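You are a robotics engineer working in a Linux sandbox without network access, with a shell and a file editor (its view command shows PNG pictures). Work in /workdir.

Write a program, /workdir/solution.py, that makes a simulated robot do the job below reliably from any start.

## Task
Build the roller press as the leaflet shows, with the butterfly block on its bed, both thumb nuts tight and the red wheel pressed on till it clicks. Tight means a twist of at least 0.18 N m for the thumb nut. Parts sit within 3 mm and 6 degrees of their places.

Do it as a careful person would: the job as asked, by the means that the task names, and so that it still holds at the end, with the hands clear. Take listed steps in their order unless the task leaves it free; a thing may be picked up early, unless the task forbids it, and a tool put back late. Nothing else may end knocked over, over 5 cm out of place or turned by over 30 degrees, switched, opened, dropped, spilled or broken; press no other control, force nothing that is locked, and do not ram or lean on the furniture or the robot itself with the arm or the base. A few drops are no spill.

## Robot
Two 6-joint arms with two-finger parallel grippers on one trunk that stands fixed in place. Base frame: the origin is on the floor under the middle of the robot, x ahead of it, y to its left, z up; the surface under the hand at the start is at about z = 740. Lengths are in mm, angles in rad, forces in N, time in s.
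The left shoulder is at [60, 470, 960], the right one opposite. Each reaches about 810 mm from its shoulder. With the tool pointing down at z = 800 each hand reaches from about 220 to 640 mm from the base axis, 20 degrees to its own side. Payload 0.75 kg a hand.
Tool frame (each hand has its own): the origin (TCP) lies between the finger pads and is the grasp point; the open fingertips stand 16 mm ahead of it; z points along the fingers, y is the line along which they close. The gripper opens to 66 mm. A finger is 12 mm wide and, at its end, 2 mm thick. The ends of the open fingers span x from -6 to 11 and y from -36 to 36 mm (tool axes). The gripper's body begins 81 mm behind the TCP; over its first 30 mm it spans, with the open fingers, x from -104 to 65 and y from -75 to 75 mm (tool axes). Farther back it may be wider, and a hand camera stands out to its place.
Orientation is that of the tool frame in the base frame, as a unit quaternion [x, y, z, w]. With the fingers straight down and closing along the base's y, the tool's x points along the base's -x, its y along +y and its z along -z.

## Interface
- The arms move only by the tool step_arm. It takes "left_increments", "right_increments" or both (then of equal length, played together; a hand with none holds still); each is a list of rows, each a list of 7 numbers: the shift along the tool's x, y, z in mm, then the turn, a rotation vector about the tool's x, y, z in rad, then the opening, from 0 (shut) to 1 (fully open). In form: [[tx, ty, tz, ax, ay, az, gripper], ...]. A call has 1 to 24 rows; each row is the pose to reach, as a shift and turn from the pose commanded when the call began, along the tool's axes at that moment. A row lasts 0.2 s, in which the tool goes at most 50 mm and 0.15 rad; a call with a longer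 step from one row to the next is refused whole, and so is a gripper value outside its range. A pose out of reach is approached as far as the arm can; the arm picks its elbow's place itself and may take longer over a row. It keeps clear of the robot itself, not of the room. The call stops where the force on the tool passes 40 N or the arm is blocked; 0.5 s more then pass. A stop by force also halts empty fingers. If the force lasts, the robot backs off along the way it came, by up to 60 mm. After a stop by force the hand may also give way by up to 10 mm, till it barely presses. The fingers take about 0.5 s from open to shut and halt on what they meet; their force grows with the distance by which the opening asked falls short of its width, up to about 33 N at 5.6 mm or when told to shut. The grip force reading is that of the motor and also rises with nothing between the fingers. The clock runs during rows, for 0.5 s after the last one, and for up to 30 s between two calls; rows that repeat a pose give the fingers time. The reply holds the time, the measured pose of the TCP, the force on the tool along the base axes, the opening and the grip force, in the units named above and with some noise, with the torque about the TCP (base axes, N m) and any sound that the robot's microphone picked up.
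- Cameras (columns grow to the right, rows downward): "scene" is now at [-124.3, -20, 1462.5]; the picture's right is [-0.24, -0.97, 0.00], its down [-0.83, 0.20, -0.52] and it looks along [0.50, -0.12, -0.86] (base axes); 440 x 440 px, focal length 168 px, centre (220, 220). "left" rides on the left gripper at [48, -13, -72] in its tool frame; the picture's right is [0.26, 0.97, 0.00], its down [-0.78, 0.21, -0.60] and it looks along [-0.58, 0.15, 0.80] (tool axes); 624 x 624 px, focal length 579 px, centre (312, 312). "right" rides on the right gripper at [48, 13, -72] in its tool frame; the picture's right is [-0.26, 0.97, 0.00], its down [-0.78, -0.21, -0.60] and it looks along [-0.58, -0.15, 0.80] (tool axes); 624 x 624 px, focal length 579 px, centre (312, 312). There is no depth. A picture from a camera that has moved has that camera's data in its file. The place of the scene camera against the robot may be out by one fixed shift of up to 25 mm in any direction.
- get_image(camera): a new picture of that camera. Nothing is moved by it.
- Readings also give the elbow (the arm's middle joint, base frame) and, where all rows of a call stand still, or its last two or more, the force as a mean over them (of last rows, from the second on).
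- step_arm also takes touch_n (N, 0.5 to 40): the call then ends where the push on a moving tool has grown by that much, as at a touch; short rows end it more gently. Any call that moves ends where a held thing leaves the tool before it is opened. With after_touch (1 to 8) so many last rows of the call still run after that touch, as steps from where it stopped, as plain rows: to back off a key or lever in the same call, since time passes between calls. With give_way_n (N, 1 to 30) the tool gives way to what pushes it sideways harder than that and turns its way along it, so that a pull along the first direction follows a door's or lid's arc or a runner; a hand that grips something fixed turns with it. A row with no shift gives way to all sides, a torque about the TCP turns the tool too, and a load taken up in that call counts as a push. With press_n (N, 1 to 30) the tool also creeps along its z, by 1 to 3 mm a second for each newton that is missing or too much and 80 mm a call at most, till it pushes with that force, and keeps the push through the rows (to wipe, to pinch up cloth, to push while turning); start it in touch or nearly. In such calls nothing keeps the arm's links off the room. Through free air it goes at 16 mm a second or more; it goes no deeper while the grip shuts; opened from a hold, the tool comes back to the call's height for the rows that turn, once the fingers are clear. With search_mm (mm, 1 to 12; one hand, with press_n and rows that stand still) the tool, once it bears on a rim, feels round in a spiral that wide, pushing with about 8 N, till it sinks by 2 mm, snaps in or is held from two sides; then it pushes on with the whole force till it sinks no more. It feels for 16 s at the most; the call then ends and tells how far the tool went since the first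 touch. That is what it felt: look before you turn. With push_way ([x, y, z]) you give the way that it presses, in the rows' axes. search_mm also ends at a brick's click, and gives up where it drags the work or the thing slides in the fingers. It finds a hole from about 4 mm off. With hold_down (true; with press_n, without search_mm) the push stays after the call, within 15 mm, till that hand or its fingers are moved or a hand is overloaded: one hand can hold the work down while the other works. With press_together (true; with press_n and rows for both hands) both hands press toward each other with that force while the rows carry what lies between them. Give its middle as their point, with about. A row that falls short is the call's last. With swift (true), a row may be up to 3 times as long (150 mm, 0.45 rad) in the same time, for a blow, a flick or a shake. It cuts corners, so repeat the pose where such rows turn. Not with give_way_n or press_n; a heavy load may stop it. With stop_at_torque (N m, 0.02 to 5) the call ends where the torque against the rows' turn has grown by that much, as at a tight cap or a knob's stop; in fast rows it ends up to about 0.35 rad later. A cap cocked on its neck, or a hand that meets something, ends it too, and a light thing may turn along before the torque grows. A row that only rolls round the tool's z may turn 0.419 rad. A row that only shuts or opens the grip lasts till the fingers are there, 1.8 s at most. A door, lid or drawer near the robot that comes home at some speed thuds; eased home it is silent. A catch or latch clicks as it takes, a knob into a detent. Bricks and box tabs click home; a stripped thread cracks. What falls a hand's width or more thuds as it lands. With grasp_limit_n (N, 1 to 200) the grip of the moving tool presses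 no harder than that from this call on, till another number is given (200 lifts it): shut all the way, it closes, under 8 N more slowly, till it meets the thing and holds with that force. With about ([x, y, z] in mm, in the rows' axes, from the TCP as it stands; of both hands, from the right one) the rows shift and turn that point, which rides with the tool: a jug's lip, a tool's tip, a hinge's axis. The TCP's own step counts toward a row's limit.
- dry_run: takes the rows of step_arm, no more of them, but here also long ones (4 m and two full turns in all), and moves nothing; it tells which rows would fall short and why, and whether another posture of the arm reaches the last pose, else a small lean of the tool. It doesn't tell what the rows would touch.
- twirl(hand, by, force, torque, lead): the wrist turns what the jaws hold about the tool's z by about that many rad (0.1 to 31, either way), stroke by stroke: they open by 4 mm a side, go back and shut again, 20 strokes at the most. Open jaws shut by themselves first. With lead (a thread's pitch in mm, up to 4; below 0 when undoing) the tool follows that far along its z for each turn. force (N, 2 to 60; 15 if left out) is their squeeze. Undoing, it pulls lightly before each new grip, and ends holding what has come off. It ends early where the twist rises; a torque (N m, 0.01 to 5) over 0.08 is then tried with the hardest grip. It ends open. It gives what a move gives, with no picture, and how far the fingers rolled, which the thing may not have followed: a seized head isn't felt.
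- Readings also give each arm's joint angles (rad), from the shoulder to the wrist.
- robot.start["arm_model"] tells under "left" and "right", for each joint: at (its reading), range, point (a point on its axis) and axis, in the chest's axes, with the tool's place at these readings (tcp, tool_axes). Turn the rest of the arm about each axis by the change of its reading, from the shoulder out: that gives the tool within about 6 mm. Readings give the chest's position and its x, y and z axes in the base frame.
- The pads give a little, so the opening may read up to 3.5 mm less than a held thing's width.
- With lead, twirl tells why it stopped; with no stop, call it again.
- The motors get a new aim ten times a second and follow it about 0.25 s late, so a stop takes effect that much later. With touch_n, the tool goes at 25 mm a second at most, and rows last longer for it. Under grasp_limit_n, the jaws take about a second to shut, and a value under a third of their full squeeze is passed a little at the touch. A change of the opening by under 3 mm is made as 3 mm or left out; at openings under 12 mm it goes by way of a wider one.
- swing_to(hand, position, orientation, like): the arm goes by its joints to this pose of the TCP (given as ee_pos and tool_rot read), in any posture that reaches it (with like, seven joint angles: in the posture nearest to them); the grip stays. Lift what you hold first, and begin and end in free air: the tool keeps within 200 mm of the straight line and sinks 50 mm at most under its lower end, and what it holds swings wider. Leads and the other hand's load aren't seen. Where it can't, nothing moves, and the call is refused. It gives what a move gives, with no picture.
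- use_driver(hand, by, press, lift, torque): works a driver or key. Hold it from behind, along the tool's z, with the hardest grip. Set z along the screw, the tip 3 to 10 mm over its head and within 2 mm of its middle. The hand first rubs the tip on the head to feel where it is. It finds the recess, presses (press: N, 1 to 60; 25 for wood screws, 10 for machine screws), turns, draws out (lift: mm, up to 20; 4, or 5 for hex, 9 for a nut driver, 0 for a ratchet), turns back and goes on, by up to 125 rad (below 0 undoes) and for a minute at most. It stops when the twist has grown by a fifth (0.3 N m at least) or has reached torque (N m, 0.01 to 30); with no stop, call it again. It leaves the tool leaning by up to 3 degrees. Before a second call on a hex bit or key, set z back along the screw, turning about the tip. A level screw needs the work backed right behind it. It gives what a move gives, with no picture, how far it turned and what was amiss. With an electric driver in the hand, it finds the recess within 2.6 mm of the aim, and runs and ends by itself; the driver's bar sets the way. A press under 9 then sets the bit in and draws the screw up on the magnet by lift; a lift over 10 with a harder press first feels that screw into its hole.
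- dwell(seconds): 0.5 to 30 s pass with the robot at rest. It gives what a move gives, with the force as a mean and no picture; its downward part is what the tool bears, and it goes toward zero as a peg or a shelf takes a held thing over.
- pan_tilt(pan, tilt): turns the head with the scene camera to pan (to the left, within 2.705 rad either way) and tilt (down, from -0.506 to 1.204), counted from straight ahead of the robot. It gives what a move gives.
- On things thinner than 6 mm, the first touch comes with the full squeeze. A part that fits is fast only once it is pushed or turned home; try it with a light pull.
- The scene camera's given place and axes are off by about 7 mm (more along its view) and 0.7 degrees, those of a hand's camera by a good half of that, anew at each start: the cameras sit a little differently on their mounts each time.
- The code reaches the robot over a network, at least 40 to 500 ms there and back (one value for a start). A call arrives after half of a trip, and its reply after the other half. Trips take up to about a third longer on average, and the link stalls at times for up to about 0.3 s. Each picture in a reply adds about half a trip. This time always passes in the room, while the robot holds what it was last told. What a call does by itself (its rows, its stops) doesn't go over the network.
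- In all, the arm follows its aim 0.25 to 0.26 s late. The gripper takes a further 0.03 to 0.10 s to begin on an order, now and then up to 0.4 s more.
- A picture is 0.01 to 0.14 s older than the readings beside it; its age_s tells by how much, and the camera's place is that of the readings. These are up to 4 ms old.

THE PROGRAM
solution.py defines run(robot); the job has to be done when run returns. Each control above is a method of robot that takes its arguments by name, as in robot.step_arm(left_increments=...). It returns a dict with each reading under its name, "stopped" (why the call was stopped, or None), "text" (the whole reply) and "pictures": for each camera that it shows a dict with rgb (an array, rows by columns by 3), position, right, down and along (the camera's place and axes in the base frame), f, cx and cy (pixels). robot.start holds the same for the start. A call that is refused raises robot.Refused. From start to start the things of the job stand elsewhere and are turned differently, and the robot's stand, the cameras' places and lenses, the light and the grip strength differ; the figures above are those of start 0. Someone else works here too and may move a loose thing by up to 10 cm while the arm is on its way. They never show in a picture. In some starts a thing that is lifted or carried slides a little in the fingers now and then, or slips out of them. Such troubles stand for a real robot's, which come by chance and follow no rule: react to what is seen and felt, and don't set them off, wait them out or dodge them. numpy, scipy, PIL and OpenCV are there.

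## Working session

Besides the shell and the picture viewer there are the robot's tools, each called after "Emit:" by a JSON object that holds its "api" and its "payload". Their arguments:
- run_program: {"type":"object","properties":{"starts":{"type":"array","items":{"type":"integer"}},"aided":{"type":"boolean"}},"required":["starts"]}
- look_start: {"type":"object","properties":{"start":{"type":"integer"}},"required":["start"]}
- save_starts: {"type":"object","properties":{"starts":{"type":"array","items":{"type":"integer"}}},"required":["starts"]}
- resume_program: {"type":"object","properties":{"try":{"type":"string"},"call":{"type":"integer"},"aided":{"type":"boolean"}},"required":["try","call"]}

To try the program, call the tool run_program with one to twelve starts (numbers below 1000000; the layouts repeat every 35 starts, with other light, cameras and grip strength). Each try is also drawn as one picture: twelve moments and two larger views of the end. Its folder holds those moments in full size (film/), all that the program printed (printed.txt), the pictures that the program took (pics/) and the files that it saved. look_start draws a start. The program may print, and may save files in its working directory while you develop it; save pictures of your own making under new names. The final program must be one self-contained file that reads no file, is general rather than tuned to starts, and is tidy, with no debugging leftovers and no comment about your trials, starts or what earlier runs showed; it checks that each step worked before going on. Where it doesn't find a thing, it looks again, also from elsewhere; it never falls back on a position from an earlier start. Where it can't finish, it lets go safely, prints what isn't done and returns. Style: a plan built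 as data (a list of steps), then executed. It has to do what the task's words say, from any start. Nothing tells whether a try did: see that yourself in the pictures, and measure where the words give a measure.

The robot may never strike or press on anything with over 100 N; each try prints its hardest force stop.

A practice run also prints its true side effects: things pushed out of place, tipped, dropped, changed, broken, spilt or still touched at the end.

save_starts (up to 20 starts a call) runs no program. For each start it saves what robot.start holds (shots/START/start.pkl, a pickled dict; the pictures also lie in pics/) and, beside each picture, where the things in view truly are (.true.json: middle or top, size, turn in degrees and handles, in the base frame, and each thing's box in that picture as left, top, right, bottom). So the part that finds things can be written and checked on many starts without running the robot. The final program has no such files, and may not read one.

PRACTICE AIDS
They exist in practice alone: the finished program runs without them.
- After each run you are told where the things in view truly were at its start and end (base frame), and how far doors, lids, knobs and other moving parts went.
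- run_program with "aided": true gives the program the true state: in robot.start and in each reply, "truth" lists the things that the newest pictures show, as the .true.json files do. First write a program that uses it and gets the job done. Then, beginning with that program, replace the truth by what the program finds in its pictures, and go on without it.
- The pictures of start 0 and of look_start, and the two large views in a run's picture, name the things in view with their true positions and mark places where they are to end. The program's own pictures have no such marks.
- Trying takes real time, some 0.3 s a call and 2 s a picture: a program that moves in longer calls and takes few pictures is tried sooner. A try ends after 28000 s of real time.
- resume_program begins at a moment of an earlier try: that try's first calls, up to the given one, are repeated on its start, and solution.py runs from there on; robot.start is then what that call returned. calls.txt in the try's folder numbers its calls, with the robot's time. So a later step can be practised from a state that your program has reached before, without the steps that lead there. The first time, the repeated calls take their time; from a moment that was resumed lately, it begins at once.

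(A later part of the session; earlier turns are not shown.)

```bash
cd /workdir/dev && cat layout.py hands.py
```

```text
from reach import *

LIFT = 22.0


def detour_cost(kind):
    """What it counts that a thing is put down on its way; big things find room less readily."""
    return 7 + kind.shape.radius / 7


def pick_berth(world, thing, *gone):
    if thing.carrier in world.arms:
        return Hold(thing)
    sunk = max(TABLE - apply(thing.pose(), thing.shape.corners)[:, 2].min(), 0)
    return Berth(thing.kind, shifted(thing.pose(), (0, 0, sunk)), UP, LIFT, room_in(world, thing, *gone), 10)


def berth_in_press(kind, T, way, travel, room):
    return {NUT: Thread, WHEEL: Shaft}.get(kind, Berth)(kind, T, way, travel, room, 7)


def place_berth(step, frame, room):
    way, short = frame[:3, :3] @ step.way, step.short + 1
    return berth_in_press(step.kind, shifted(frame @ step.place, way * short), way, step.travel + HOVER - short, room)


def site_costs(world, base, steps, pressing, sites):
    """How much trouble the arms would have with the steps to come, for each pose of the base. The pressing ones must be in reach."""
    built, gone, costs = [(BASE.shape, np.eye(4)), (SLAB, pose((0, 0, -base.pose()[2, 3])))], [base], 0
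    for step in steps:
        if step.thing is None or step.thing.carrier is None:
            place = place_berth(step, np.eye(4), Room(built))
            loose = [thing for thing in world.of(step.kind) if thing.carrier is None and thing not in gone]
            things = sorted(loose, key=lambda thing: thing.middle()[0])[:1]
            detour = place.costs_in(world.arms, sites, (0, 0)) + detour_cost(step.kind)
            direct = [place.costs_in(world.arms, sites, pick_berth(world, thing, *gone).costs(world.arms)) for thing in things]
            costs += np.min([detour, *direct], axis=0, initial=90 if step in pressing else 35)
            gone += things
        built.append((step.kind.shape, step.place))
    return costs


def choose_site(world, base, steps, pressing, price):
    """The pose near the table's front edge at which the base is built on best; None if that saves less than a price."""
    here, (x, y) = base.pose(), world.middle()
    ys, yaws = np.arange(-45, 96, 10) + y, np.add.outer((90, 270), np.arange(-27, 28, 9)).ravel()
    sites = np.array([pose((x, b, here[2, 3]), rot("z", yaw)) for b in ys for yaw in yaws])
    flush = np.array([x + world.overhang(site) for site in sites])
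    sites[:, 0, 3] = np.maximum(flush - np.clip((flush - 350) / 4, 2, 16), 305)
    nudged = [shifted(here, (4, side, 0)) for side in (-5, 5)]
    costs, stay = np.split(site_costs(world, base, steps, pressing, np.vstack([sites, nudged])), [-2])
    costs = uniform_filter(costs.reshape(len(ys), 2, -1), (3, 1, 3), mode="nearest").ravel()
    costs += 8 * sites[:, 0, 0] ** 2 + np.degrees(np.arccos((sites[:, :3, 0] @ here[:3, 0]).clip(-1, 1))) / 25
    stay = stay.mean() + 4 * max(world.overhang(here) - 20, 0) + 100 * (abs(here[0, 0]) > 0.55)
    others = [thing for thing in world.real() if thing is not base and thing.carrier is None]
    boards = Room([(thing.shape, thing.pose()) for thing in others])
    parts = Room([(thing.shape, thing.pose()) for thing in others if thing.kind is not BOARD])
    for k in np.argsort(costs)[:np.sum(costs + price < stay + 8 * here[0, 0] ** 2)]:
        if boards.gap([(BASE.shape, sites[k])], 8) >= 8 and parts.gap([(BASE.shape, sites[k])], 25) >= 25:
            return sites[k]
    return None


def drag_ways(world, here, site):
    """Ways for the base to a site, each as poses close together and how far these are from the site.

    The base is turned about its middle, at one point of its way; that twists the grip least."""
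    (x, y), turn = world.middle(), (yaw_of(site) - yaw_of(here) + 180) % 360 - 180
    start, end = here[:2, 3], site[:2, 3]
    for pivot in [start, end, *itertools.product((start[0], end[0] + 30, max(end[0] - 30, x - 150)), y + np.array([-15, 15, 45]))]:
        marks = np.array([(*start, 0), (*pivot, 0), (*pivot, turn), (*end, turn)]) * (1, 1, 1.5)
        run = np.r_[0, np.cumsum(np.linalg.norm(np.diff(marks, axis=0), axis=1))]
        marks = np.array([np.interp(np.linspace(0, run[-1], int(run[-1] / 14) + 2), run, column) for column in marks.T]).T
        stops = [pose((a, b, here[2, 3]), rot("z", yaw_of(here) + c / 1.5)) for a, b, c in marks]
        yield np.array(stops), np.linalg.norm(marks - marks[-1], axis=1)


def plan_drag(world, base, site):
    """The arm, berth, option and poses with which the base is best dragged toward a site; None if it gets no nearer."""
    here, choices = base.pose(), []
    berth = Berth(BASE, here, UP, 0, room_in(world, base), 6)
    grips = {arm: berth.strains(arm) + [grasp.cost for grasp, _ in berth.options] for arm in world.arms}
    loose = [(thing.shape, thing.pose()) for thing in world.real() if thing is not base and thing.carrier is None]
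    others = Room([(ROBOT_PLATE, np.eye(4)), *loose])
    need = 0.8 * others.gap([(BASE.shape, here)], 8)
    for stops, left in drag_ways(world, here, site):
        clear = np.array([others.gap([(BASE.shape, T)], need) >= need for T in stops])
        tools = stops[:, None] @ inv(here) @ berth.tools
        for arm in world.arms:
            q = arm.joints(tools)
            steady = abs(np.diff(q, axis=0, prepend=q[:1])).max(2) < 0.6
            goes = np.cumprod((strain(q) < 6) & off_robot(shifted(tools, (-8, 0, 0))) & steady & clear[:, None], axis=0)
            for k, last in enumerate(np.where(goes, left[:, None], np.inf).argmin(0)):
                if grips[arm][k] < np.inf and left[last] < 0.8 * left[0]:
                    cost = grips[arm][k] + berth.tightness(k) + strain(q[:last + 1, k]).mean() + last / 12 + left[last] / 4
                    choices.append((cost, (arm, berth, k, stops[1:last + 1])))
    return cheapest(choices)[1]


def free_spots(world, thing, T):
    """Frames between the arms, on the table or on a board, in which a thing of the pose T lies clear of the others."""
    edge, yaws = world.middle()[0] - 200, np.radians(range(0, 1 if thing.kind is NUT else 360, 20))
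    frames = np.vstack([hinge(2, yaws, (x, y, TABLE)) for x in np.arange(max(edge + 25, 240), 560, 20) for y in range(-260, 261, 20)])
    corners = apply(T, thing.shape.corners)[:, :2]
    sides = [np.linspace(low, high, int((high - low) / 20) + 2) for low, high in zip(corners.min(0), corners.max(0))]
    feet = np.array([(x, y, 0, 1) for x, y in itertools.product(*sides)]) @ frames.transpose(0, 2, 1)
    clear = (feet[..., 0] > edge + 3).all(1)
    others = [apply(other.pose(), other.shape.corners) for other in world.real() if other is not thing and other.kind is not BOARD]
    for corners in others + world.stands:
        outline = ConvexHull(corners[:, :2]).equations
        clear[clear] = (feet[clear][..., [0, 1, 3]] @ outline.T).max(2).min(1) > 18
    for board in world.of(BOARD):
        outside = (abs(feet @ inv(board.pose())[:2].T) - board.shape.high[:2]).max(2)
        clear &= (outside.max(1) < -5) | (outside.min(1) > 6)
        frames[outside.max(1) < 0, 2, 3] += board.shape.high[2]
    return frames[clear]


def resting(kind, lie, lift=0, sort=Berth):
    """The berth of a kind that lies in a given way on a bare top, or so many mm above it, with its middle over the origin."""
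    corners = kind.shape.corners @ lie.T
    T = pose(-(lie @ kind.shape.middle) * (1, 1, 0) - (0, 0, corners[:, 2].min() - lift), lie)
    return sort(kind, T, UP, LIFT, Room([(SLAB, pose((0, 0, -TABLE)))]), 10)


def relay(world, thing, pick, spot, *onward):
    """The cost of a detour by way of a spot on the table, from which the thing can go on to the berths given, and its first carry."""
    frames, room, best = free_spots(world, thing, spot.T), room_in(world, thing), (np.inf, None)
    if len(frames):
        costs = sum(spot.serving(berth.grasps).costs_in(world.arms, frames, berth.costs(world.arms)) for berth in (pick, *onward))
        for attempt in range(45):
            k = costs.argmin()
            if costs[k] >= best[0] - 0.5 or best[1] and attempt > 12:
                break
            real = Berth(thing.kind, frames[k] @ spot.T, UP, LIFT, room, 10)
            carries = [Carry(thing, pick, real, world.arms), *(Carry(thing, real, place, world.arms) for place in onward)]
            best = cheapest([best, (sum(carry.cost for carry in carries), carries[0])])
            costs += 3 * (np.linalg.norm((frames - frames[k])[:, :3] / (1, 1, 1, 40), axis=(1, 2)) < 1)
            costs[k] = np.inf
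    return best


def cheapest(choices):
    return min([(np.inf, None), *choices], key=lambda choice: choice[0])


def next_carry(world, things, place):
    """The carry with which one of the things is best begun on its way to a place; None if there is none."""
    kind, direct = place.kind, [Carry(thing, pick_berth(world, thing), place, world.arms) for thing in things]
    best = cheapest((carry.cost, carry) for carry in direct)
    if best[0] > detour_cost(kind):
        cost, carry = cheapest(relay(world, carry.thing, carry.pick, resting(kind, UPRIGHT), place) for carry in direct)
        best = cheapest([best, (cost + detour_cost(kind) - 3, carry)])
    if best[1] is None:
        standing = resting(kind, UPRIGHT, sort=Anywhere)
        best = cheapest(relay(world, carry.thing, carry.pick, resting(kind, lie), standing) for carry in direct for lie in kind.lies)
    return best[1]


def lay_down(world, thing):
    """The carry that puts a held thing down somewhere, in any way; None if there is none."""
    carries = (cheapest(relay(world, thing, Hold(thing), resting(thing.kind, lie, lift)) for lie in thing.kind.lies)[1]
               for lift in (0, 5, 11))
    return next(filter(None, carries), None)
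from scout import *


class Hands(Scout):
    """Takes things up and puts them down, by sight."""

    def watch(self, eye, *things):
        """Takes a picture and measures the things in it; gives their fits."""
        picture = self.look(eye)
        return [self.world.match(picture, thing) for thing in things]

    def inspect(self, eye, thing):
        """Makes sure from close by that a loose thing lies as was thought."""
        before = thing.pose()
        fit = self.world.examine(self.look(eye), thing)
        if fit is None or fit.quality < 0.33:
            self.world.forget(thing)
            raise Trouble(f"the {thing.kind.name} is not where it was")
        if unlike(thing.shape, before, thing.pose(), 12, 15):
            raise Trouble(f"the {thing.kind.name} lies otherwise than it seemed")

    def clasp(self, arm, thing, berth, k):
        """Shuts a hand on a thing as an option of its berth has it; gives the tool's pose in the thing's frame."""
        grasp = berth.options[k][0]
        hand = berth.twin(k) @ grasp.T
        ready = lambda back: thing.pose() @ hand @ pose((0, 0, -back))
        self.intent = [berth.tools[k]]
        self.go(arm, arm.joints(ready(BACK_OFF)))
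        (self.inspect if thing.carrier is None else self.watch)(arm, thing)
        arm.opening = berth.opening(k)
        self.body.line(arm, ready(18), 6)
        self.watch(arm, thing)
        self.body.line(arm, ready(0), 5)
        miss = np.linalg.norm((inv(ready(0)) @ arm.tool())[:3, 3] * (1, 0.6, 0.6))
        if miss > 6:
            raise Trouble(f"the hand does not get to the {thing.kind.name}")
        if miss > 1.5:
            self.body.advance(arm, (0, 0, 0), ready(0)[:3, 3], ready(0)[:3, 2])
        self.body.relax(arm)
        self.body.grip(arm, 0)
        if not -5 < arm.width - grasp.width < 1.3:
            thing.unsettle(5, 10)
            raise Trouble(f"the {thing.kind.name} is not between the fingers")
        return hand

    def take(self, arm, thing, berth, k):
        """Takes hold of a thing, which the fingers draw square and into their middle."""
        hand = self.clasp(arm, thing, berth, k)
        thing.hand_to(arm)
        thing.width, thing.opening, thing.way_out = arm.width, berth.opening(k), berth.way
        self.belief.loosen(thing.place, grip_cov(inv(hand), (0.7, 3, 0.7), (4, 1.5, 4)))
        J = np.zeros((6, len(self.belief.cov)))
        J[:, thing.place.at] = adjoint(thing.place.value)
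        self.belief.impose(J, -untwist(thing.place.value @ hand), spread((1e3, 0.5, 1e3), (1, 1e3, 1)))

    def check_grip(self, arm, thing, hold):
        """Makes sure that a thing is still between the fingers, and about as it was planned for."""
        if arm.width < thing.width - 6:
            raise Trouble(f"the {thing.kind.name} has slipped out")
        thing.slide(1, 1.5)
        self.watch(arm, thing)
        if np.linalg.norm(untwist(inv(PAD) @ thing.place.value @ inv(hold) @ PAD) / spread(7, 12)) > 1:
            raise Trouble(f"the {thing.kind.name} has slid in the fingers")

    def release(self, arm, opening, carrier=None):
        """Lets go of what a hand holds, and draws the hand back."""
        self.body.relax(arm)
        for thing in self.held(arm):
            thing.hand_to(carrier)
        self.body.grip(arm, opening)
        self.body.retreat(arm, -BACK_OFF * arm.tool()[:3, 2])
        self.body.grip(arm, OPEN)

    def carry(self, carry):
        """Takes a thing up, if it is not in the hand yet, and brings it to the start of its way into a berth."""
        arm, thing, place = carry.arm, carry.thing, carry.place
        loose = thing.carrier is None
        if loose:
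            self.take(arm, thing, carry.pick, carry.taking)
            thing.turn(carry.pick.twin(carry.taking))
        thing.turn(inv(place.twin(carry.putting)))
        hold = thing.place.value
        if loose:
            self.body.retreat(arm, (0, 0, LIFT))
            self.draw_back(arm)
            self.check_grip(arm, thing, hold)
        self.intent = [place.tools[carry.putting]]
        self.go(arm, arm.joints(shifted(place.T, place.way * place.travel) @ inv(thing.place.value)))
        self.check_grip(arm, thing, hold)
        thing.opening, thing.way_out = place.opening(carry.putting), place.way

    def set_down(self, carry):
        """Stands a held thing on the spot that it hangs over."""
        arm, thing = carry.arm, carry.thing
        self.body.line(arm, shifted(carry.place.T, (0, 0, -2.5)) @ inv(thing.place.value), 4)
        self.release(arm, thing.opening)
        thing.unsettle(2, 3)
        self.world.examine(self.look(arm), thing)

    def draw_back(self, arm):
        """Takes a hand, with what it holds, clear of the things that it is among."""
        for _ in range(4):
            held = self.held(arm)
            if self.room(arm).gap(movers(arm, arm.q, held), 2) >= 2:
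                return
            self.body.retreat(arm, 22 * (held[0].way_out if held else -arm.tool()[:3, 2]))

    def haul(self, arm, base, stops):
        """Drags the base over the table through some poses, bearing it up a little."""
        tools = stops @ inv(base.place.value)
        for T, near in [*((shifted(T, (0, 0, 2.5)), spread(14, 9)) for T in tools), (tools[-1], spread(4, 4))]:
            for _ in range(4):
                self.body.follow(arm, [arm.joints(T)], 6, load=0.9 * arm.lag())
                if np.linalg.norm(untwist(inv(T) @ arm.tool()) / near) < 1:
                    break
            else:
                return

    def observe(self, arm, thing, host, poses, bearings):
        """Turns the other hand's camera on a held thing at the first of its poses to come, clear of them all."""
        tools = [T @ inv(thing.place.value) for T in poses]
        also = [(SWEEP, tool) for tool in tools if thing.kind is NUT] + arm_solids(arm)
        also += [solid for tool in (*tools, tools[-1] @ pose((0, 0, -BACK_OFF))) for solid in hand_solids(tool, OPEN, arm.name)]
        focus = apply(poses[0], thing.shape.middle * (1, 1, 0))
        return self.face(self.body.other(arm), focus, [(thing.shape, poses[0]), (host.shape, host.pose())], also, bearings)


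def turn_between(shape, A, B):
    """The angle in degrees between two poses of a shape."""
    if shape.spin is not None:
        return np.degrees(np.arccos(min(A[:3, shape.spin] @ B[:3, shape.spin], 1)))
    return np.degrees(np.linalg.norm(untwist(inv(A) @ B)[3:]))


def unlike(shape, A, B, mm, degrees):
    """Whether two poses of a shape differ by more than so much."""
    return np.linalg.norm(apply(A, shape.middle) - apply(B, shape.middle)) > mm or turn_between(shape, A, B) > degrees
```

```bash
cd /workdir/dev && cat world.py belief.py
```

```text
from sight import *
from arm import *

TABLE = 740.0
SHOVE = spread(6, 4)
ROBOT_PLATE = Solid([box(-400, 188, -900, 900, 600, 850)], 25)
FINGER = Solid(finger_pieces(), 2.5)
PALMS = {"left": Solid(palm_pieces(-1)), "right": Solid(palm_pieces(1)), "either": Solid(palm_pieces(-1, 1))}
FOREARM = Solid([prism(circle(38, n=8), 2, -20, 320)])
UPPER_ARM = Solid([np.vstack([box(-30, 30, -45, 45, 0, 10), box(-30, 90, -45, 45, 290, 335)])])


def hand_solids(tool, opening, name="either"):
    side = pose((0, opening / 2, 0))
    return [(FINGER, tool @ side), (FINGER, tool @ np.diag([1.0, -1, 1, 1]) @ side), (PALMS[name], tool)]


def arm_solids(arm, q=None):
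    frames = arm.frames(arm.q if q is None else q)
    return hand_solids(frames[-1] @ arm.slack.value, arm.width, arm.name) + [(FOREARM, frames[2]), (UPPER_ARM, frames[1])]


def upright_cov(T, mm, degrees):
    """A doubt given along the room's axes, in the axes of the pose T."""
    A = adjoint(pose(R=T[:3, :3].T))
    return A @ np.diag(spread(mm, degrees) ** 2) @ A.T


def grip_cov(T, mm, degrees):
    """A doubt given about the fingers' pads, in the axes of a thing that has the pose T in the hand."""
    A = adjoint(inv(T) @ PAD)
    return A @ np.diag(spread(mm, degrees) ** 2) @ A.T


class Thing:
    """A thing whose pose is known relative to what carries it: the table, a hand or the base."""

    def __init__(self, kind, belief, T, cov):
        self.kind, self.shape, self.belief = kind, kind.shape, belief
        self.carrier, self.place = None, belief.add(T, cov)
        self.credit, self.way_out, self.give = 0.0, np.array(UP), SHOVE
        self.width = self.opening = OPEN

    def pose(self):
        return self.place.value if self.carrier is None else self.carrier.pose() @ self.place.value

    def middle(self):
        return apply(self.pose(), self.shape.middle)

    def doubt(self):
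        J = np.zeros((6, len(self.belief.cov))) if self.carrier is None else self.carrier.doubt()
        J[:, self.place.at] += adjoint(self.pose())
        return J

    def relative(self, frame):
        """How this thing moves against another thing or a hand with each unknown, in its own axes."""
        return adjoint(inv(self.pose())) @ (self.doubt() - (0 if frame is None else frame.doubt()))

    def hand_to(self, carrier):
        T = self.pose()
        self.belief.rebase(self.place, self.relative(carrier))
        self.carrier, self.give = carrier, SHOVE
        self.place.value = T if carrier is None else inv(carrier.pose()) @ T

    def turn(self, twin):
        """Counts the thing as turned in a way that leaves it looking the same."""
        J = np.zeros((6, len(self.belief.cov)))
        J[:, self.place.at] = adjoint(inv(twin))
        self.belief.rebase(self.place, J)
        self.place.value = self.place.value @ twin

    def unsettle(self, mm, degrees):
        self.belief.loosen(self.place, upright_cov(self.pose(), mm, degrees))

    def slide(self, mm, degrees):
        """Adds doubt as to how a thing sits between the fingers."""
        self.belief.loosen(self.place, grip_cov(self.place.value, (mm, 0.4, mm), (0.6, degrees, 0.6)))

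    def pin(self, frame, local, sigma):
        """Takes in that the thing has this pose in the frame, give or take sigma along its own axes."""
        error = untwist(inv(self.pose()) @ (local if frame is None else frame.pose() @ local))
        self.belief.impose(self.relative(frame), error, sigma)

    def lay_flat(self):
        T = self.pose()
        level = pose((*T[:2, 3], TABLE + 2 * (self.kind is BASE)), rot("z", yaw_of(T)))
        self.pin(None, level, spread((1e3, 1e3, 0.3), (0.05, 0.05, 1e3)))


class World:
    """The things on the table, as the pictures show them."""

    def __init__(self, belief, arms):
        self.belief, self.arms, self.things = belief, arms, []
        self.missed, self.stands, self.snags = {}, [], []

    def of(self, kind):
        """The things of a kind, the best attested first."""
        return sorted((thing for thing in self.things if thing.kind is kind), key=lambda thing: -thing.credit)[:kind.count]

    def real(self):
        return [thing for thing in self.things if thing in self.of(thing.kind)]

    def picture(self, data, eye):
        back = inv(eye.camera())
        covers = [(ROBOT_PLATE, back, 0)]
        for arm in self.arms:
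            J = adjoint(inv(arm.tool())) @ (arm.doubt() - eye.camera_doubt(eye.q))
            unsure = min(np.sqrt(np.trace((J @ self.belief.cov @ J.T)[:3, :3])), 10)
            covers += [(solid, back @ T, 0.5 + unsure) for solid, T in arm_solids(arm)[:2 if arm is eye else 5]]
        return Picture(data, eye, covers)

    def blockers(self, picture, but=None):
        back = inv(picture.pose())
        others = [thing for thing in self.real() if thing is not but and thing.kind is not BOARD and thing.credit > 0.3]
        return picture.covers + [(thing.shape, back @ thing.pose(), 0.15) for thing in others]

    def sight_doubt(self, picture, thing):
        J = adjoint(inv(thing.pose())) @ (thing.doubt() - picture.eye.camera_doubt(picture.q))
        return J, J @ self.belief.cov @ J.T

    def fit(self, picture, thing, more=0):
        cov = self.sight_doubt(picture, thing)[1] + 3 * self.floor(picture, thing) + more
        known = thing.carrier is not None or thing.credit > 1
        return picture.fit(thing.shape, inv(picture.pose()) @ thing.pose(), cov, self.blockers(picture, thing), known=known)

    def learn(self, picture, thing, fit):
        J = self.sight_doubt(picture, thing)[0]
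        trusted = thing.kind is BASE or thing.credit > 0.55 and not thing.kind.fixed
        self.belief.measure(J, fit.pull, fit.information, self.floor(picture, thing), None if trusted else thing.place)

    def floor(self, picture, thing):
        """How finely a pose can be told from a picture at best."""
        ray = apply(inv(thing.pose()), picture.pose()[:3, 3]) - thing.shape.middle
        mm = 0.25 * np.linalg.norm(ray) / picture.f + 2 * thing.kind.fixed
        cov = np.diag(spread(mm, 0.05 + 30 * mm / thing.shape.radius) ** 2)
        cov[:3, :3] += np.outer(ray, ray) * max(0.15 / thing.shape.radius, 0.005 * (thing.kind is not BASE)) ** 2
        A = adjoint(pose(thing.shape.middle))
        return A @ cov @ A.T

    def match(self, picture, thing):
        """Fits a thing to a picture, also where it has shifted, and learns from the fit if it is a good one."""
        fit = self.fit(picture, thing)
        if fit and fit.share > (0.12 if thing.shape.radius > 70 else 0.3) and (fit.quality < 0.65 or fit.surprise > 25):
            if thing.carrier is picture.eye:
                fit = self.fit_slid(picture, thing, fit) or fit
            elif thing.carrier not in self.arms:
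                fit = self.fit_shoved(picture, thing, fit) or fit
        if fit and thing.kind is BASE and thing.credit > 1 and fit.share > 0.25 and fit.edges < 0.3:
            fit = self.retrieve(picture, thing) or fit
        if fit and fit.good:
            self.learn(picture, thing, fit)
        return fit

    def fit_shoved(self, picture, thing, fit):
        """A clearly better fit, if there is one, of a thing that may have been shoved a little."""
        wide = self.fit(picture, thing, np.diag(thing.give ** 2))
        if wide is None or wide.verdict < max(fit.verdict + 0.12, 0.15):
            return None
        self.belief.loosen(thing.place, thing.give)
        return wide

    def retrieve(self, picture, base):
        """A good fit, if there is one, of the base round about where it was, after it has been pushed far."""
        C, before, doubt = picture.pose(), base.pose(), ((9, 9, 0), (0, 0, 6))
        ray, near = apply(inv(C) @ before, BASE.patch), (0, -22, 22)
        guesses = [before @ pose((x, y, 0), rot("z", 0.6 * a)) for x, y, a in itertools.product(near, repeat=3)]
        finds = [C @ fit.T for fit in contenders(picture, BASE, [ray / ray[2]], picture.covers)]
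        guesses += [pose((*T[:2, 3], before[2, 3]), rot("z", yaw_of(T))) for T in finds if T[:3, 0] @ before[:3, 0] > 0]

        def trial(T):
            base.place.value = T
            fit = self.fit(picture, base, upright_cov(T, *doubt))
            return fit.edges if fit and fit.good and fit.share > 0.15 else 0

        if trial(max(guesses, key=trial)) < 0.5:
            base.place.value = before
            return None
        base.unsettle(*doubt)
        return self.fit(picture, base)

    def trace(self, pictures, thing, poses):
        """Moves a thing to the one of some poses at which the pictures show it, if there is one."""
        doubt, before = spread(2, 2.5), thing.pose()

        def trial(T):
            thing.place.value = inv(thing.carrier.pose()) @ T
            fits = [self.fit(picture, thing, np.diag(doubt ** 2)) for picture in pictures]
            return sum(fit.verdict * min(fit.share, 0.5) for fit in fits if fit and fit.quality > 0.5)

        trial(max([before, *poses], key=trial))
        self.belief.loosen(thing.place, doubt)

    def fit_slid(self, picture, thing, fit):
        """A clearly better fit, if there is one, of a thing that may have swung or slid between the fingers."""
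        tool, hold, blockers = thing.carrier.tool(), thing.place.value, self.blockers(picture, thing)
        hand, cov = inv(picture.pose()) @ tool, self.sight_doubt(picture, thing)[1] + self.floor(picture, thing)
        guesses = [shifted(hold, -by * tool[2, :3] * (1, 0, 1)) for by in (0, 5, 10, 15)]
        guesses += [PAD @ pose(R=rot("y", angle)) @ inv(PAD) @ hold for angle in (-40, -25, -12, 12, 25, 40)]
        fits = [picture.fit(thing.shape, hand @ T, cov + grip_cov(T, (3, 0.5, 3), (0.5, 5, 0.5)), blockers, known=True) for T in guesses]
        best = max(filter(None, fits), key=lambda fit: fit.quality * min(fit.share, 0.5), default=None)
        if best is None or best.quality < max(0.48, fit.verdict + 0.6):
            return None
        change = untwist(inv(hand @ PAD) @ best.T @ inv(hold) @ PAD) * (1, 0, 1, 0, 1, 0)
        thing.place.value = PAD @ twist(change) @ inv(PAD) @ hold
        thing.slide(2, 3)
        return self.fit(picture, thing)

    def match_fingers(self, picture):
        """Learns from the hand's own fingertips how its camera sits. False if they are not made out."""
        arm, floor = picture.eye, np.diag(spread(0.15, 0.2) ** 2)
        tips = Shape(mirrored([finger_pieces()[0] + (0, arm.width / 2, 0)], 1), ["black"], step=1)
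        J = adjoint(inv(arm.tool())) @ (arm.doubt() - arm.camera_doubt(arm.q))
        cov, T = J @ self.belief.cov @ J.T + floor, inv(arm.lens.value)
        fits = [picture.fit(tips, T, cov, [], shifted(T, by)) for by in [(0, 0, 0), *4 * np.eye(3), *-4 * np.eye(3)]]
        fit = max(filter(None, fits), key=lambda fit: fit.edges, default=None)
        if fit is None or fit.edges < 0.6:
            return False
        self.belief.measure(J, fit.pull, fit.information, floor)
        return True

    def examine(self, picture, thing):
        """Fits a loose thing, and tries whether it lies in another way than was thought."""
        fit = self.match(picture, thing)
        doubtful = fit and fit.share > 0.6 and (thing.kind.notched or fit.quality < (0.7 if thing.kind.rocks else 0.4))
        if doubtful and thing.credit <= 1 and not thing.kind.fixed:
            fit = self.challenge(picture, thing, fit)
        if fit and fit.good and thing.kind is WHEEL:
            self.find_hole(picture, thing)
        return fit

    def find_hole(self, picture, wheel):
        """Tells the wheel's two faces apart: the middle of the one with the hole stands out against the rest of it."""
        T, rings = inv(picture.pose()) @ wheel.pose(), np.vstack([circle(radius, n=16) for radius in (1.7, 3.4, 8, 11)])
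        facing, plane = unit(inv(T)[:3, 3])[0], np.insert(rings, 2, 1, axis=1)
        points = apply(T, flat(rings, 0, 9 * np.sign(facing)))
        if abs(facing) > 0.15 and picture.shows(points, self.blockers(picture, wheel)).all():
            x, y = picture.pixels(points).round().astype(int).T
            tones = picture.tones[y, x]
            inner, outer = np.linalg.norm((tones - plane @ np.linalg.pinv(plane[32:]) @ tones[32:]).reshape(2, -1), axis=1)
            if outer < 45 and (inner > 3 * outer) == (facing > 0):
                wheel.turn(pose(R=rot("z", 180)))

    def review(self, picture):
        """Checks the loose things against a picture and forgets those that have gone."""
        for thing in sorted(self.things, key=lambda thing: -thing.credit * thing.shape.radius):
            if thing.carrier is None:
                fit = self.examine(picture, thing)
                if fit and fit.share > 0.35 and thing.credit <= 1:
                    thing.credit = min(thing.credit + fit.share * fit.verdict, 1)
                if thing.credit < 0:
                    self.forget(thing)
                elif any(other.credit >= thing.credit for other in self.rivals(thing.kind, thing.pose()) if other is not thing):
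                    self.things.remove(thing)

    def rivals(self, kind, T):
        return [thing for thing in self.things if thing.kind.fixed == kind.fixed and clash(thing, kind, T)]

    def forget(self, thing):
        self.things.remove(thing)
        self.missed[thing.kind] = np.append(thing.middle()[:2], TABLE)

    def middle(self):
        """The middle of the work area, between the two boards."""
        marks = [board.middle()[:2] - (0, np.copysign(280, board.middle()[1])) for board in self.of(BOARD)]
        marks = marks or [base.middle()[:2] for base in self.of(BASE)] or [self.arms[0].shoulder[:2, 3] * (1, 0) + (400, 0)]
        return np.mean(marks, axis=0)

    def overhang(self, T):
        """How far the base, in this pose, sticks out over the table's front edge."""
        return self.middle()[0] - 200 - apply(T, BASE.shape.corners)[:, 0].min()

    def on_table(self, point):
        behind = [apply(inv(leaflet.pose()), point) for leaflet in self.of(LEAFLET)]
        return 200 < point[0] < 950 and abs(point[1]) < 750 and not any(x > -10 and abs(y) < 220 for x, y, _ in behind)

    def search(self, picture, kind, tries=8):
        """Looks all over a picture for things of a kind that are not known yet."""
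        C, blockers = picture.pose(), self.blockers(picture)

        def wanted(ray):
            point = meets(C, ray, kind.height)
            return self.on_table(point) and picture.shows(apply(inv(C), [point]), [(solid, T, 2) for solid, T, _ in blockers])[0]

        reach = np.linalg.norm(meets(C, np.array([0, 0, 1]), kind.height) - C[:3, 3])
        rays = itertools.islice(picture.blobs(kind.paint, kind.girth * picture.f / reach, wanted), tries)
        for fit in contenders(picture, kind, rays, blockers):
            if fit.share > 0.45 and fit.quality > 0.5 and self.on_table(apply(C @ fit.T, kind.shape.middle)):
                self.adopt(picture, kind, fit)

    def challenge(self, picture, thing, fit):
        """Tries whether a loose thing lies in quite another way than was thought; gives the better fit."""
        ray = apply(inv(picture.pose()) @ thing.pose(), thing.kind.patch)
        for rival in contenders(picture, thing.kind, [ray / ray[2]], self.blockers(picture, thing))[:1]:
            unlike = min(shape_gap(thing.shape, rival.T @ twin, fit.T) for twin in thing.kind.twins) > 0.22
            if unlike and rival.quality > 0.5 and rival.verdict > weighed(picture, thing.kind, fit).verdict + 0.04:
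                self.settle(picture, thing, rival)
                return rival
        return fit

    def settle(self, picture, thing, fit):
        """Forgets where a thing was, and takes it to rest on the table as the fit has it."""
        T = picture.pose() @ fit.T
        rest = shifted(T, (0, 0, TABLE + thing.kind.rise(T) - apply(T, thing.shape.middle)[2]))
        thing.carrier, thing.place.value = None, rest
        self.belief.loosen(thing.place, upright_cov(T, (60, 60, 5), 20), keep=0)
        fit.pull = fit.information @ untwist(inv(rest) @ T)
        thing.credit = 0.0
        self.learn(picture, thing, fit)
        thing.credit = fit.share * fit.verdict
        if thing.kind is BOARD:
            thing.lay_flat()

    def adopt(self, picture, kind, fit):
        """Takes a find for a thing, unless a better one fills that space."""
        T, credit = picture.pose() @ fit.T, fit.share * fit.verdict
        rivals = self.rivals(kind, T)
        if any(thing.credit >= credit for thing in rivals):
            return
        thing = Thing(kind, self.belief, T, np.zeros(6))
        self.settle(picture, thing, fit)
        self.things = [other for other in self.things if other not in rivals] + [thing]
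        if kind is WHEEL:
            self.find_hole(picture, thing)


def meets(camera, ray, height):
    """Where a camera's ray comes down to a height over the table."""
    way = camera[:3, :3] @ ray
    return camera[:3, 3] + way * (TABLE + height - camera[2, 3]) / min(way[2], -0.05)


def contenders(picture, kind, rays, blockers):
    """The fits of a kind that rests on the table near these rays, the best first."""
    C, shape, guesses, fits = picture.pose(), kind.shape, [], []
    for ray in rays:
        patches = [apply(T, kind.patch) for T in kind.stances]
        poses = inv(C) @ [shifted(T, meets(C, ray, patch[2]) - patch) for T, patch in zip(kind.stances, patches)]
        guesses += picture.scan(shape, poses, [1 if T[2, 2] > 0.8 else 0.85 for T in kind.stances])
    guesses = [T for score, T in sorted(guesses, key=lambda guess: -guess[0])[:4 + 3 * kind.count] if score > 0.12]
    guesses += [T @ pose(R=rot("z", 180)) for T in guesses[:2] if not (kind.same_turned or kind.fixed or kind is NUT)]
    for T in guesses:
        middle = apply(T, shape.middle)
        T = shifted(C @ T, meets(C, middle, kind.rise(C @ T)) - apply(C, middle))
        cov = upright_cov(T, 4 + shape.radius / 25, (8, 8, 8) if kind.rocks else (2.5, 2.5, 6))
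        fits.append(picture.fit(shape, inv(C) @ T, cov, blockers))
    return sorted((weighed(picture, kind, fit) for fit in fits if fit), key=lambda fit: -fit.share * fit.verdict)


def weighed(picture, kind, fit):
    """Corrects the verdict on a notched part, which has much the same outline either way up, by the edges within it."""
    if kind.notched:
        fit.verdict += 0.04 * ((picture.pose() @ fit.T)[2, 2] > 0.8) - picture.stray_edges(kind.shape, fit.T) / 2000
    return fit


def clash(thing, kind, T):
    """Whether a thing of this kind at T would stand in much the same place as the thing."""
    A = inv(thing.pose()) @ T
    if kind.fixed:
        return kind is thing.kind and np.linalg.norm(A[:2, 3]) < 260
    inside = [(a.distance(apply(M, b.spots)) < 2).mean() for a, b, M in ((thing.shape, kind.shape, A), (kind.shape, thing.shape, inv(A)))]
    return max(inside) > 0.25
from geo import *


class Belief:
    """The joint covariance of everything that the pictures help to measure (a Kalman filter)."""

    def __init__(self):
        self.cov = np.zeros((0, 0))
        self.unknowns = []

    def add(self, value, sigma):
        unknown = Unknown(value, slice(len(self.cov), len(self.cov) + len(sigma)))
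        self.cov = np.pad(self.cov, (0, len(sigma)))
        self.unknowns.append(unknown)
        self.loosen(unknown, sigma)
        return unknown

    def loosen(self, unknown, sigma, keep=1.0):
        """Adds doubt; of the doubt so far, and its ties to the rest, the share keep remains."""
        self.cov[unknown.at] *= keep
        self.cov[:, unknown.at] *= keep
        sigma = np.asarray(sigma, float)
        self.cov[unknown.at, unknown.at] += np.diag(sigma ** 2) if sigma.ndim == 1 else sigma

    def rebase(self, unknown, J):
        """The unknown's error becomes J times the errors so far."""
        self.cov[unknown.at] = J @ self.cov
        self.cov[:, unknown.at] = self.cov @ J.T

    def measure(self, J, pull, information, floor, only=None):
        """Takes in a fit of J's quantities, never trusted beyond floor, for all unknowns or only one."""
        PJ = self.cov @ J.T
        gain = PJ @ inv(np.eye(len(J)) + information @ (J @ PJ + floor))
        free = np.zeros(len(self.cov), bool)
        free[slice(None) if only is None else only.at] = True
        self.cov -= gain @ information @ PJ.T * (free | free[:, None])
        self.cov = (self.cov + self.cov.T) / 2
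        step = gain @ pull * free
        for unknown in self.unknowns:
            unknown.correct(step[unknown.at])

    def impose(self, J, error, sigma):
        """Takes in that J's quantities are off by error, give or take sigma."""
        self.measure(J, error / sigma ** 2, np.diag(sigma ** -2), 0)


class Unknown:
    """A pose or a list of numbers, with its rows in the covariance."""

    def __init__(self, value, at):
        self.value, self.at = value, at

    def correct(self, step):
        self.value = self.value @ twist(step) if self.value.ndim == 2 else self.value + step


def spread(mm, degrees):
    return np.r_[np.broadcast_to(mm, 3), np.radians(np.broadcast_to(degrees, 3))]
```

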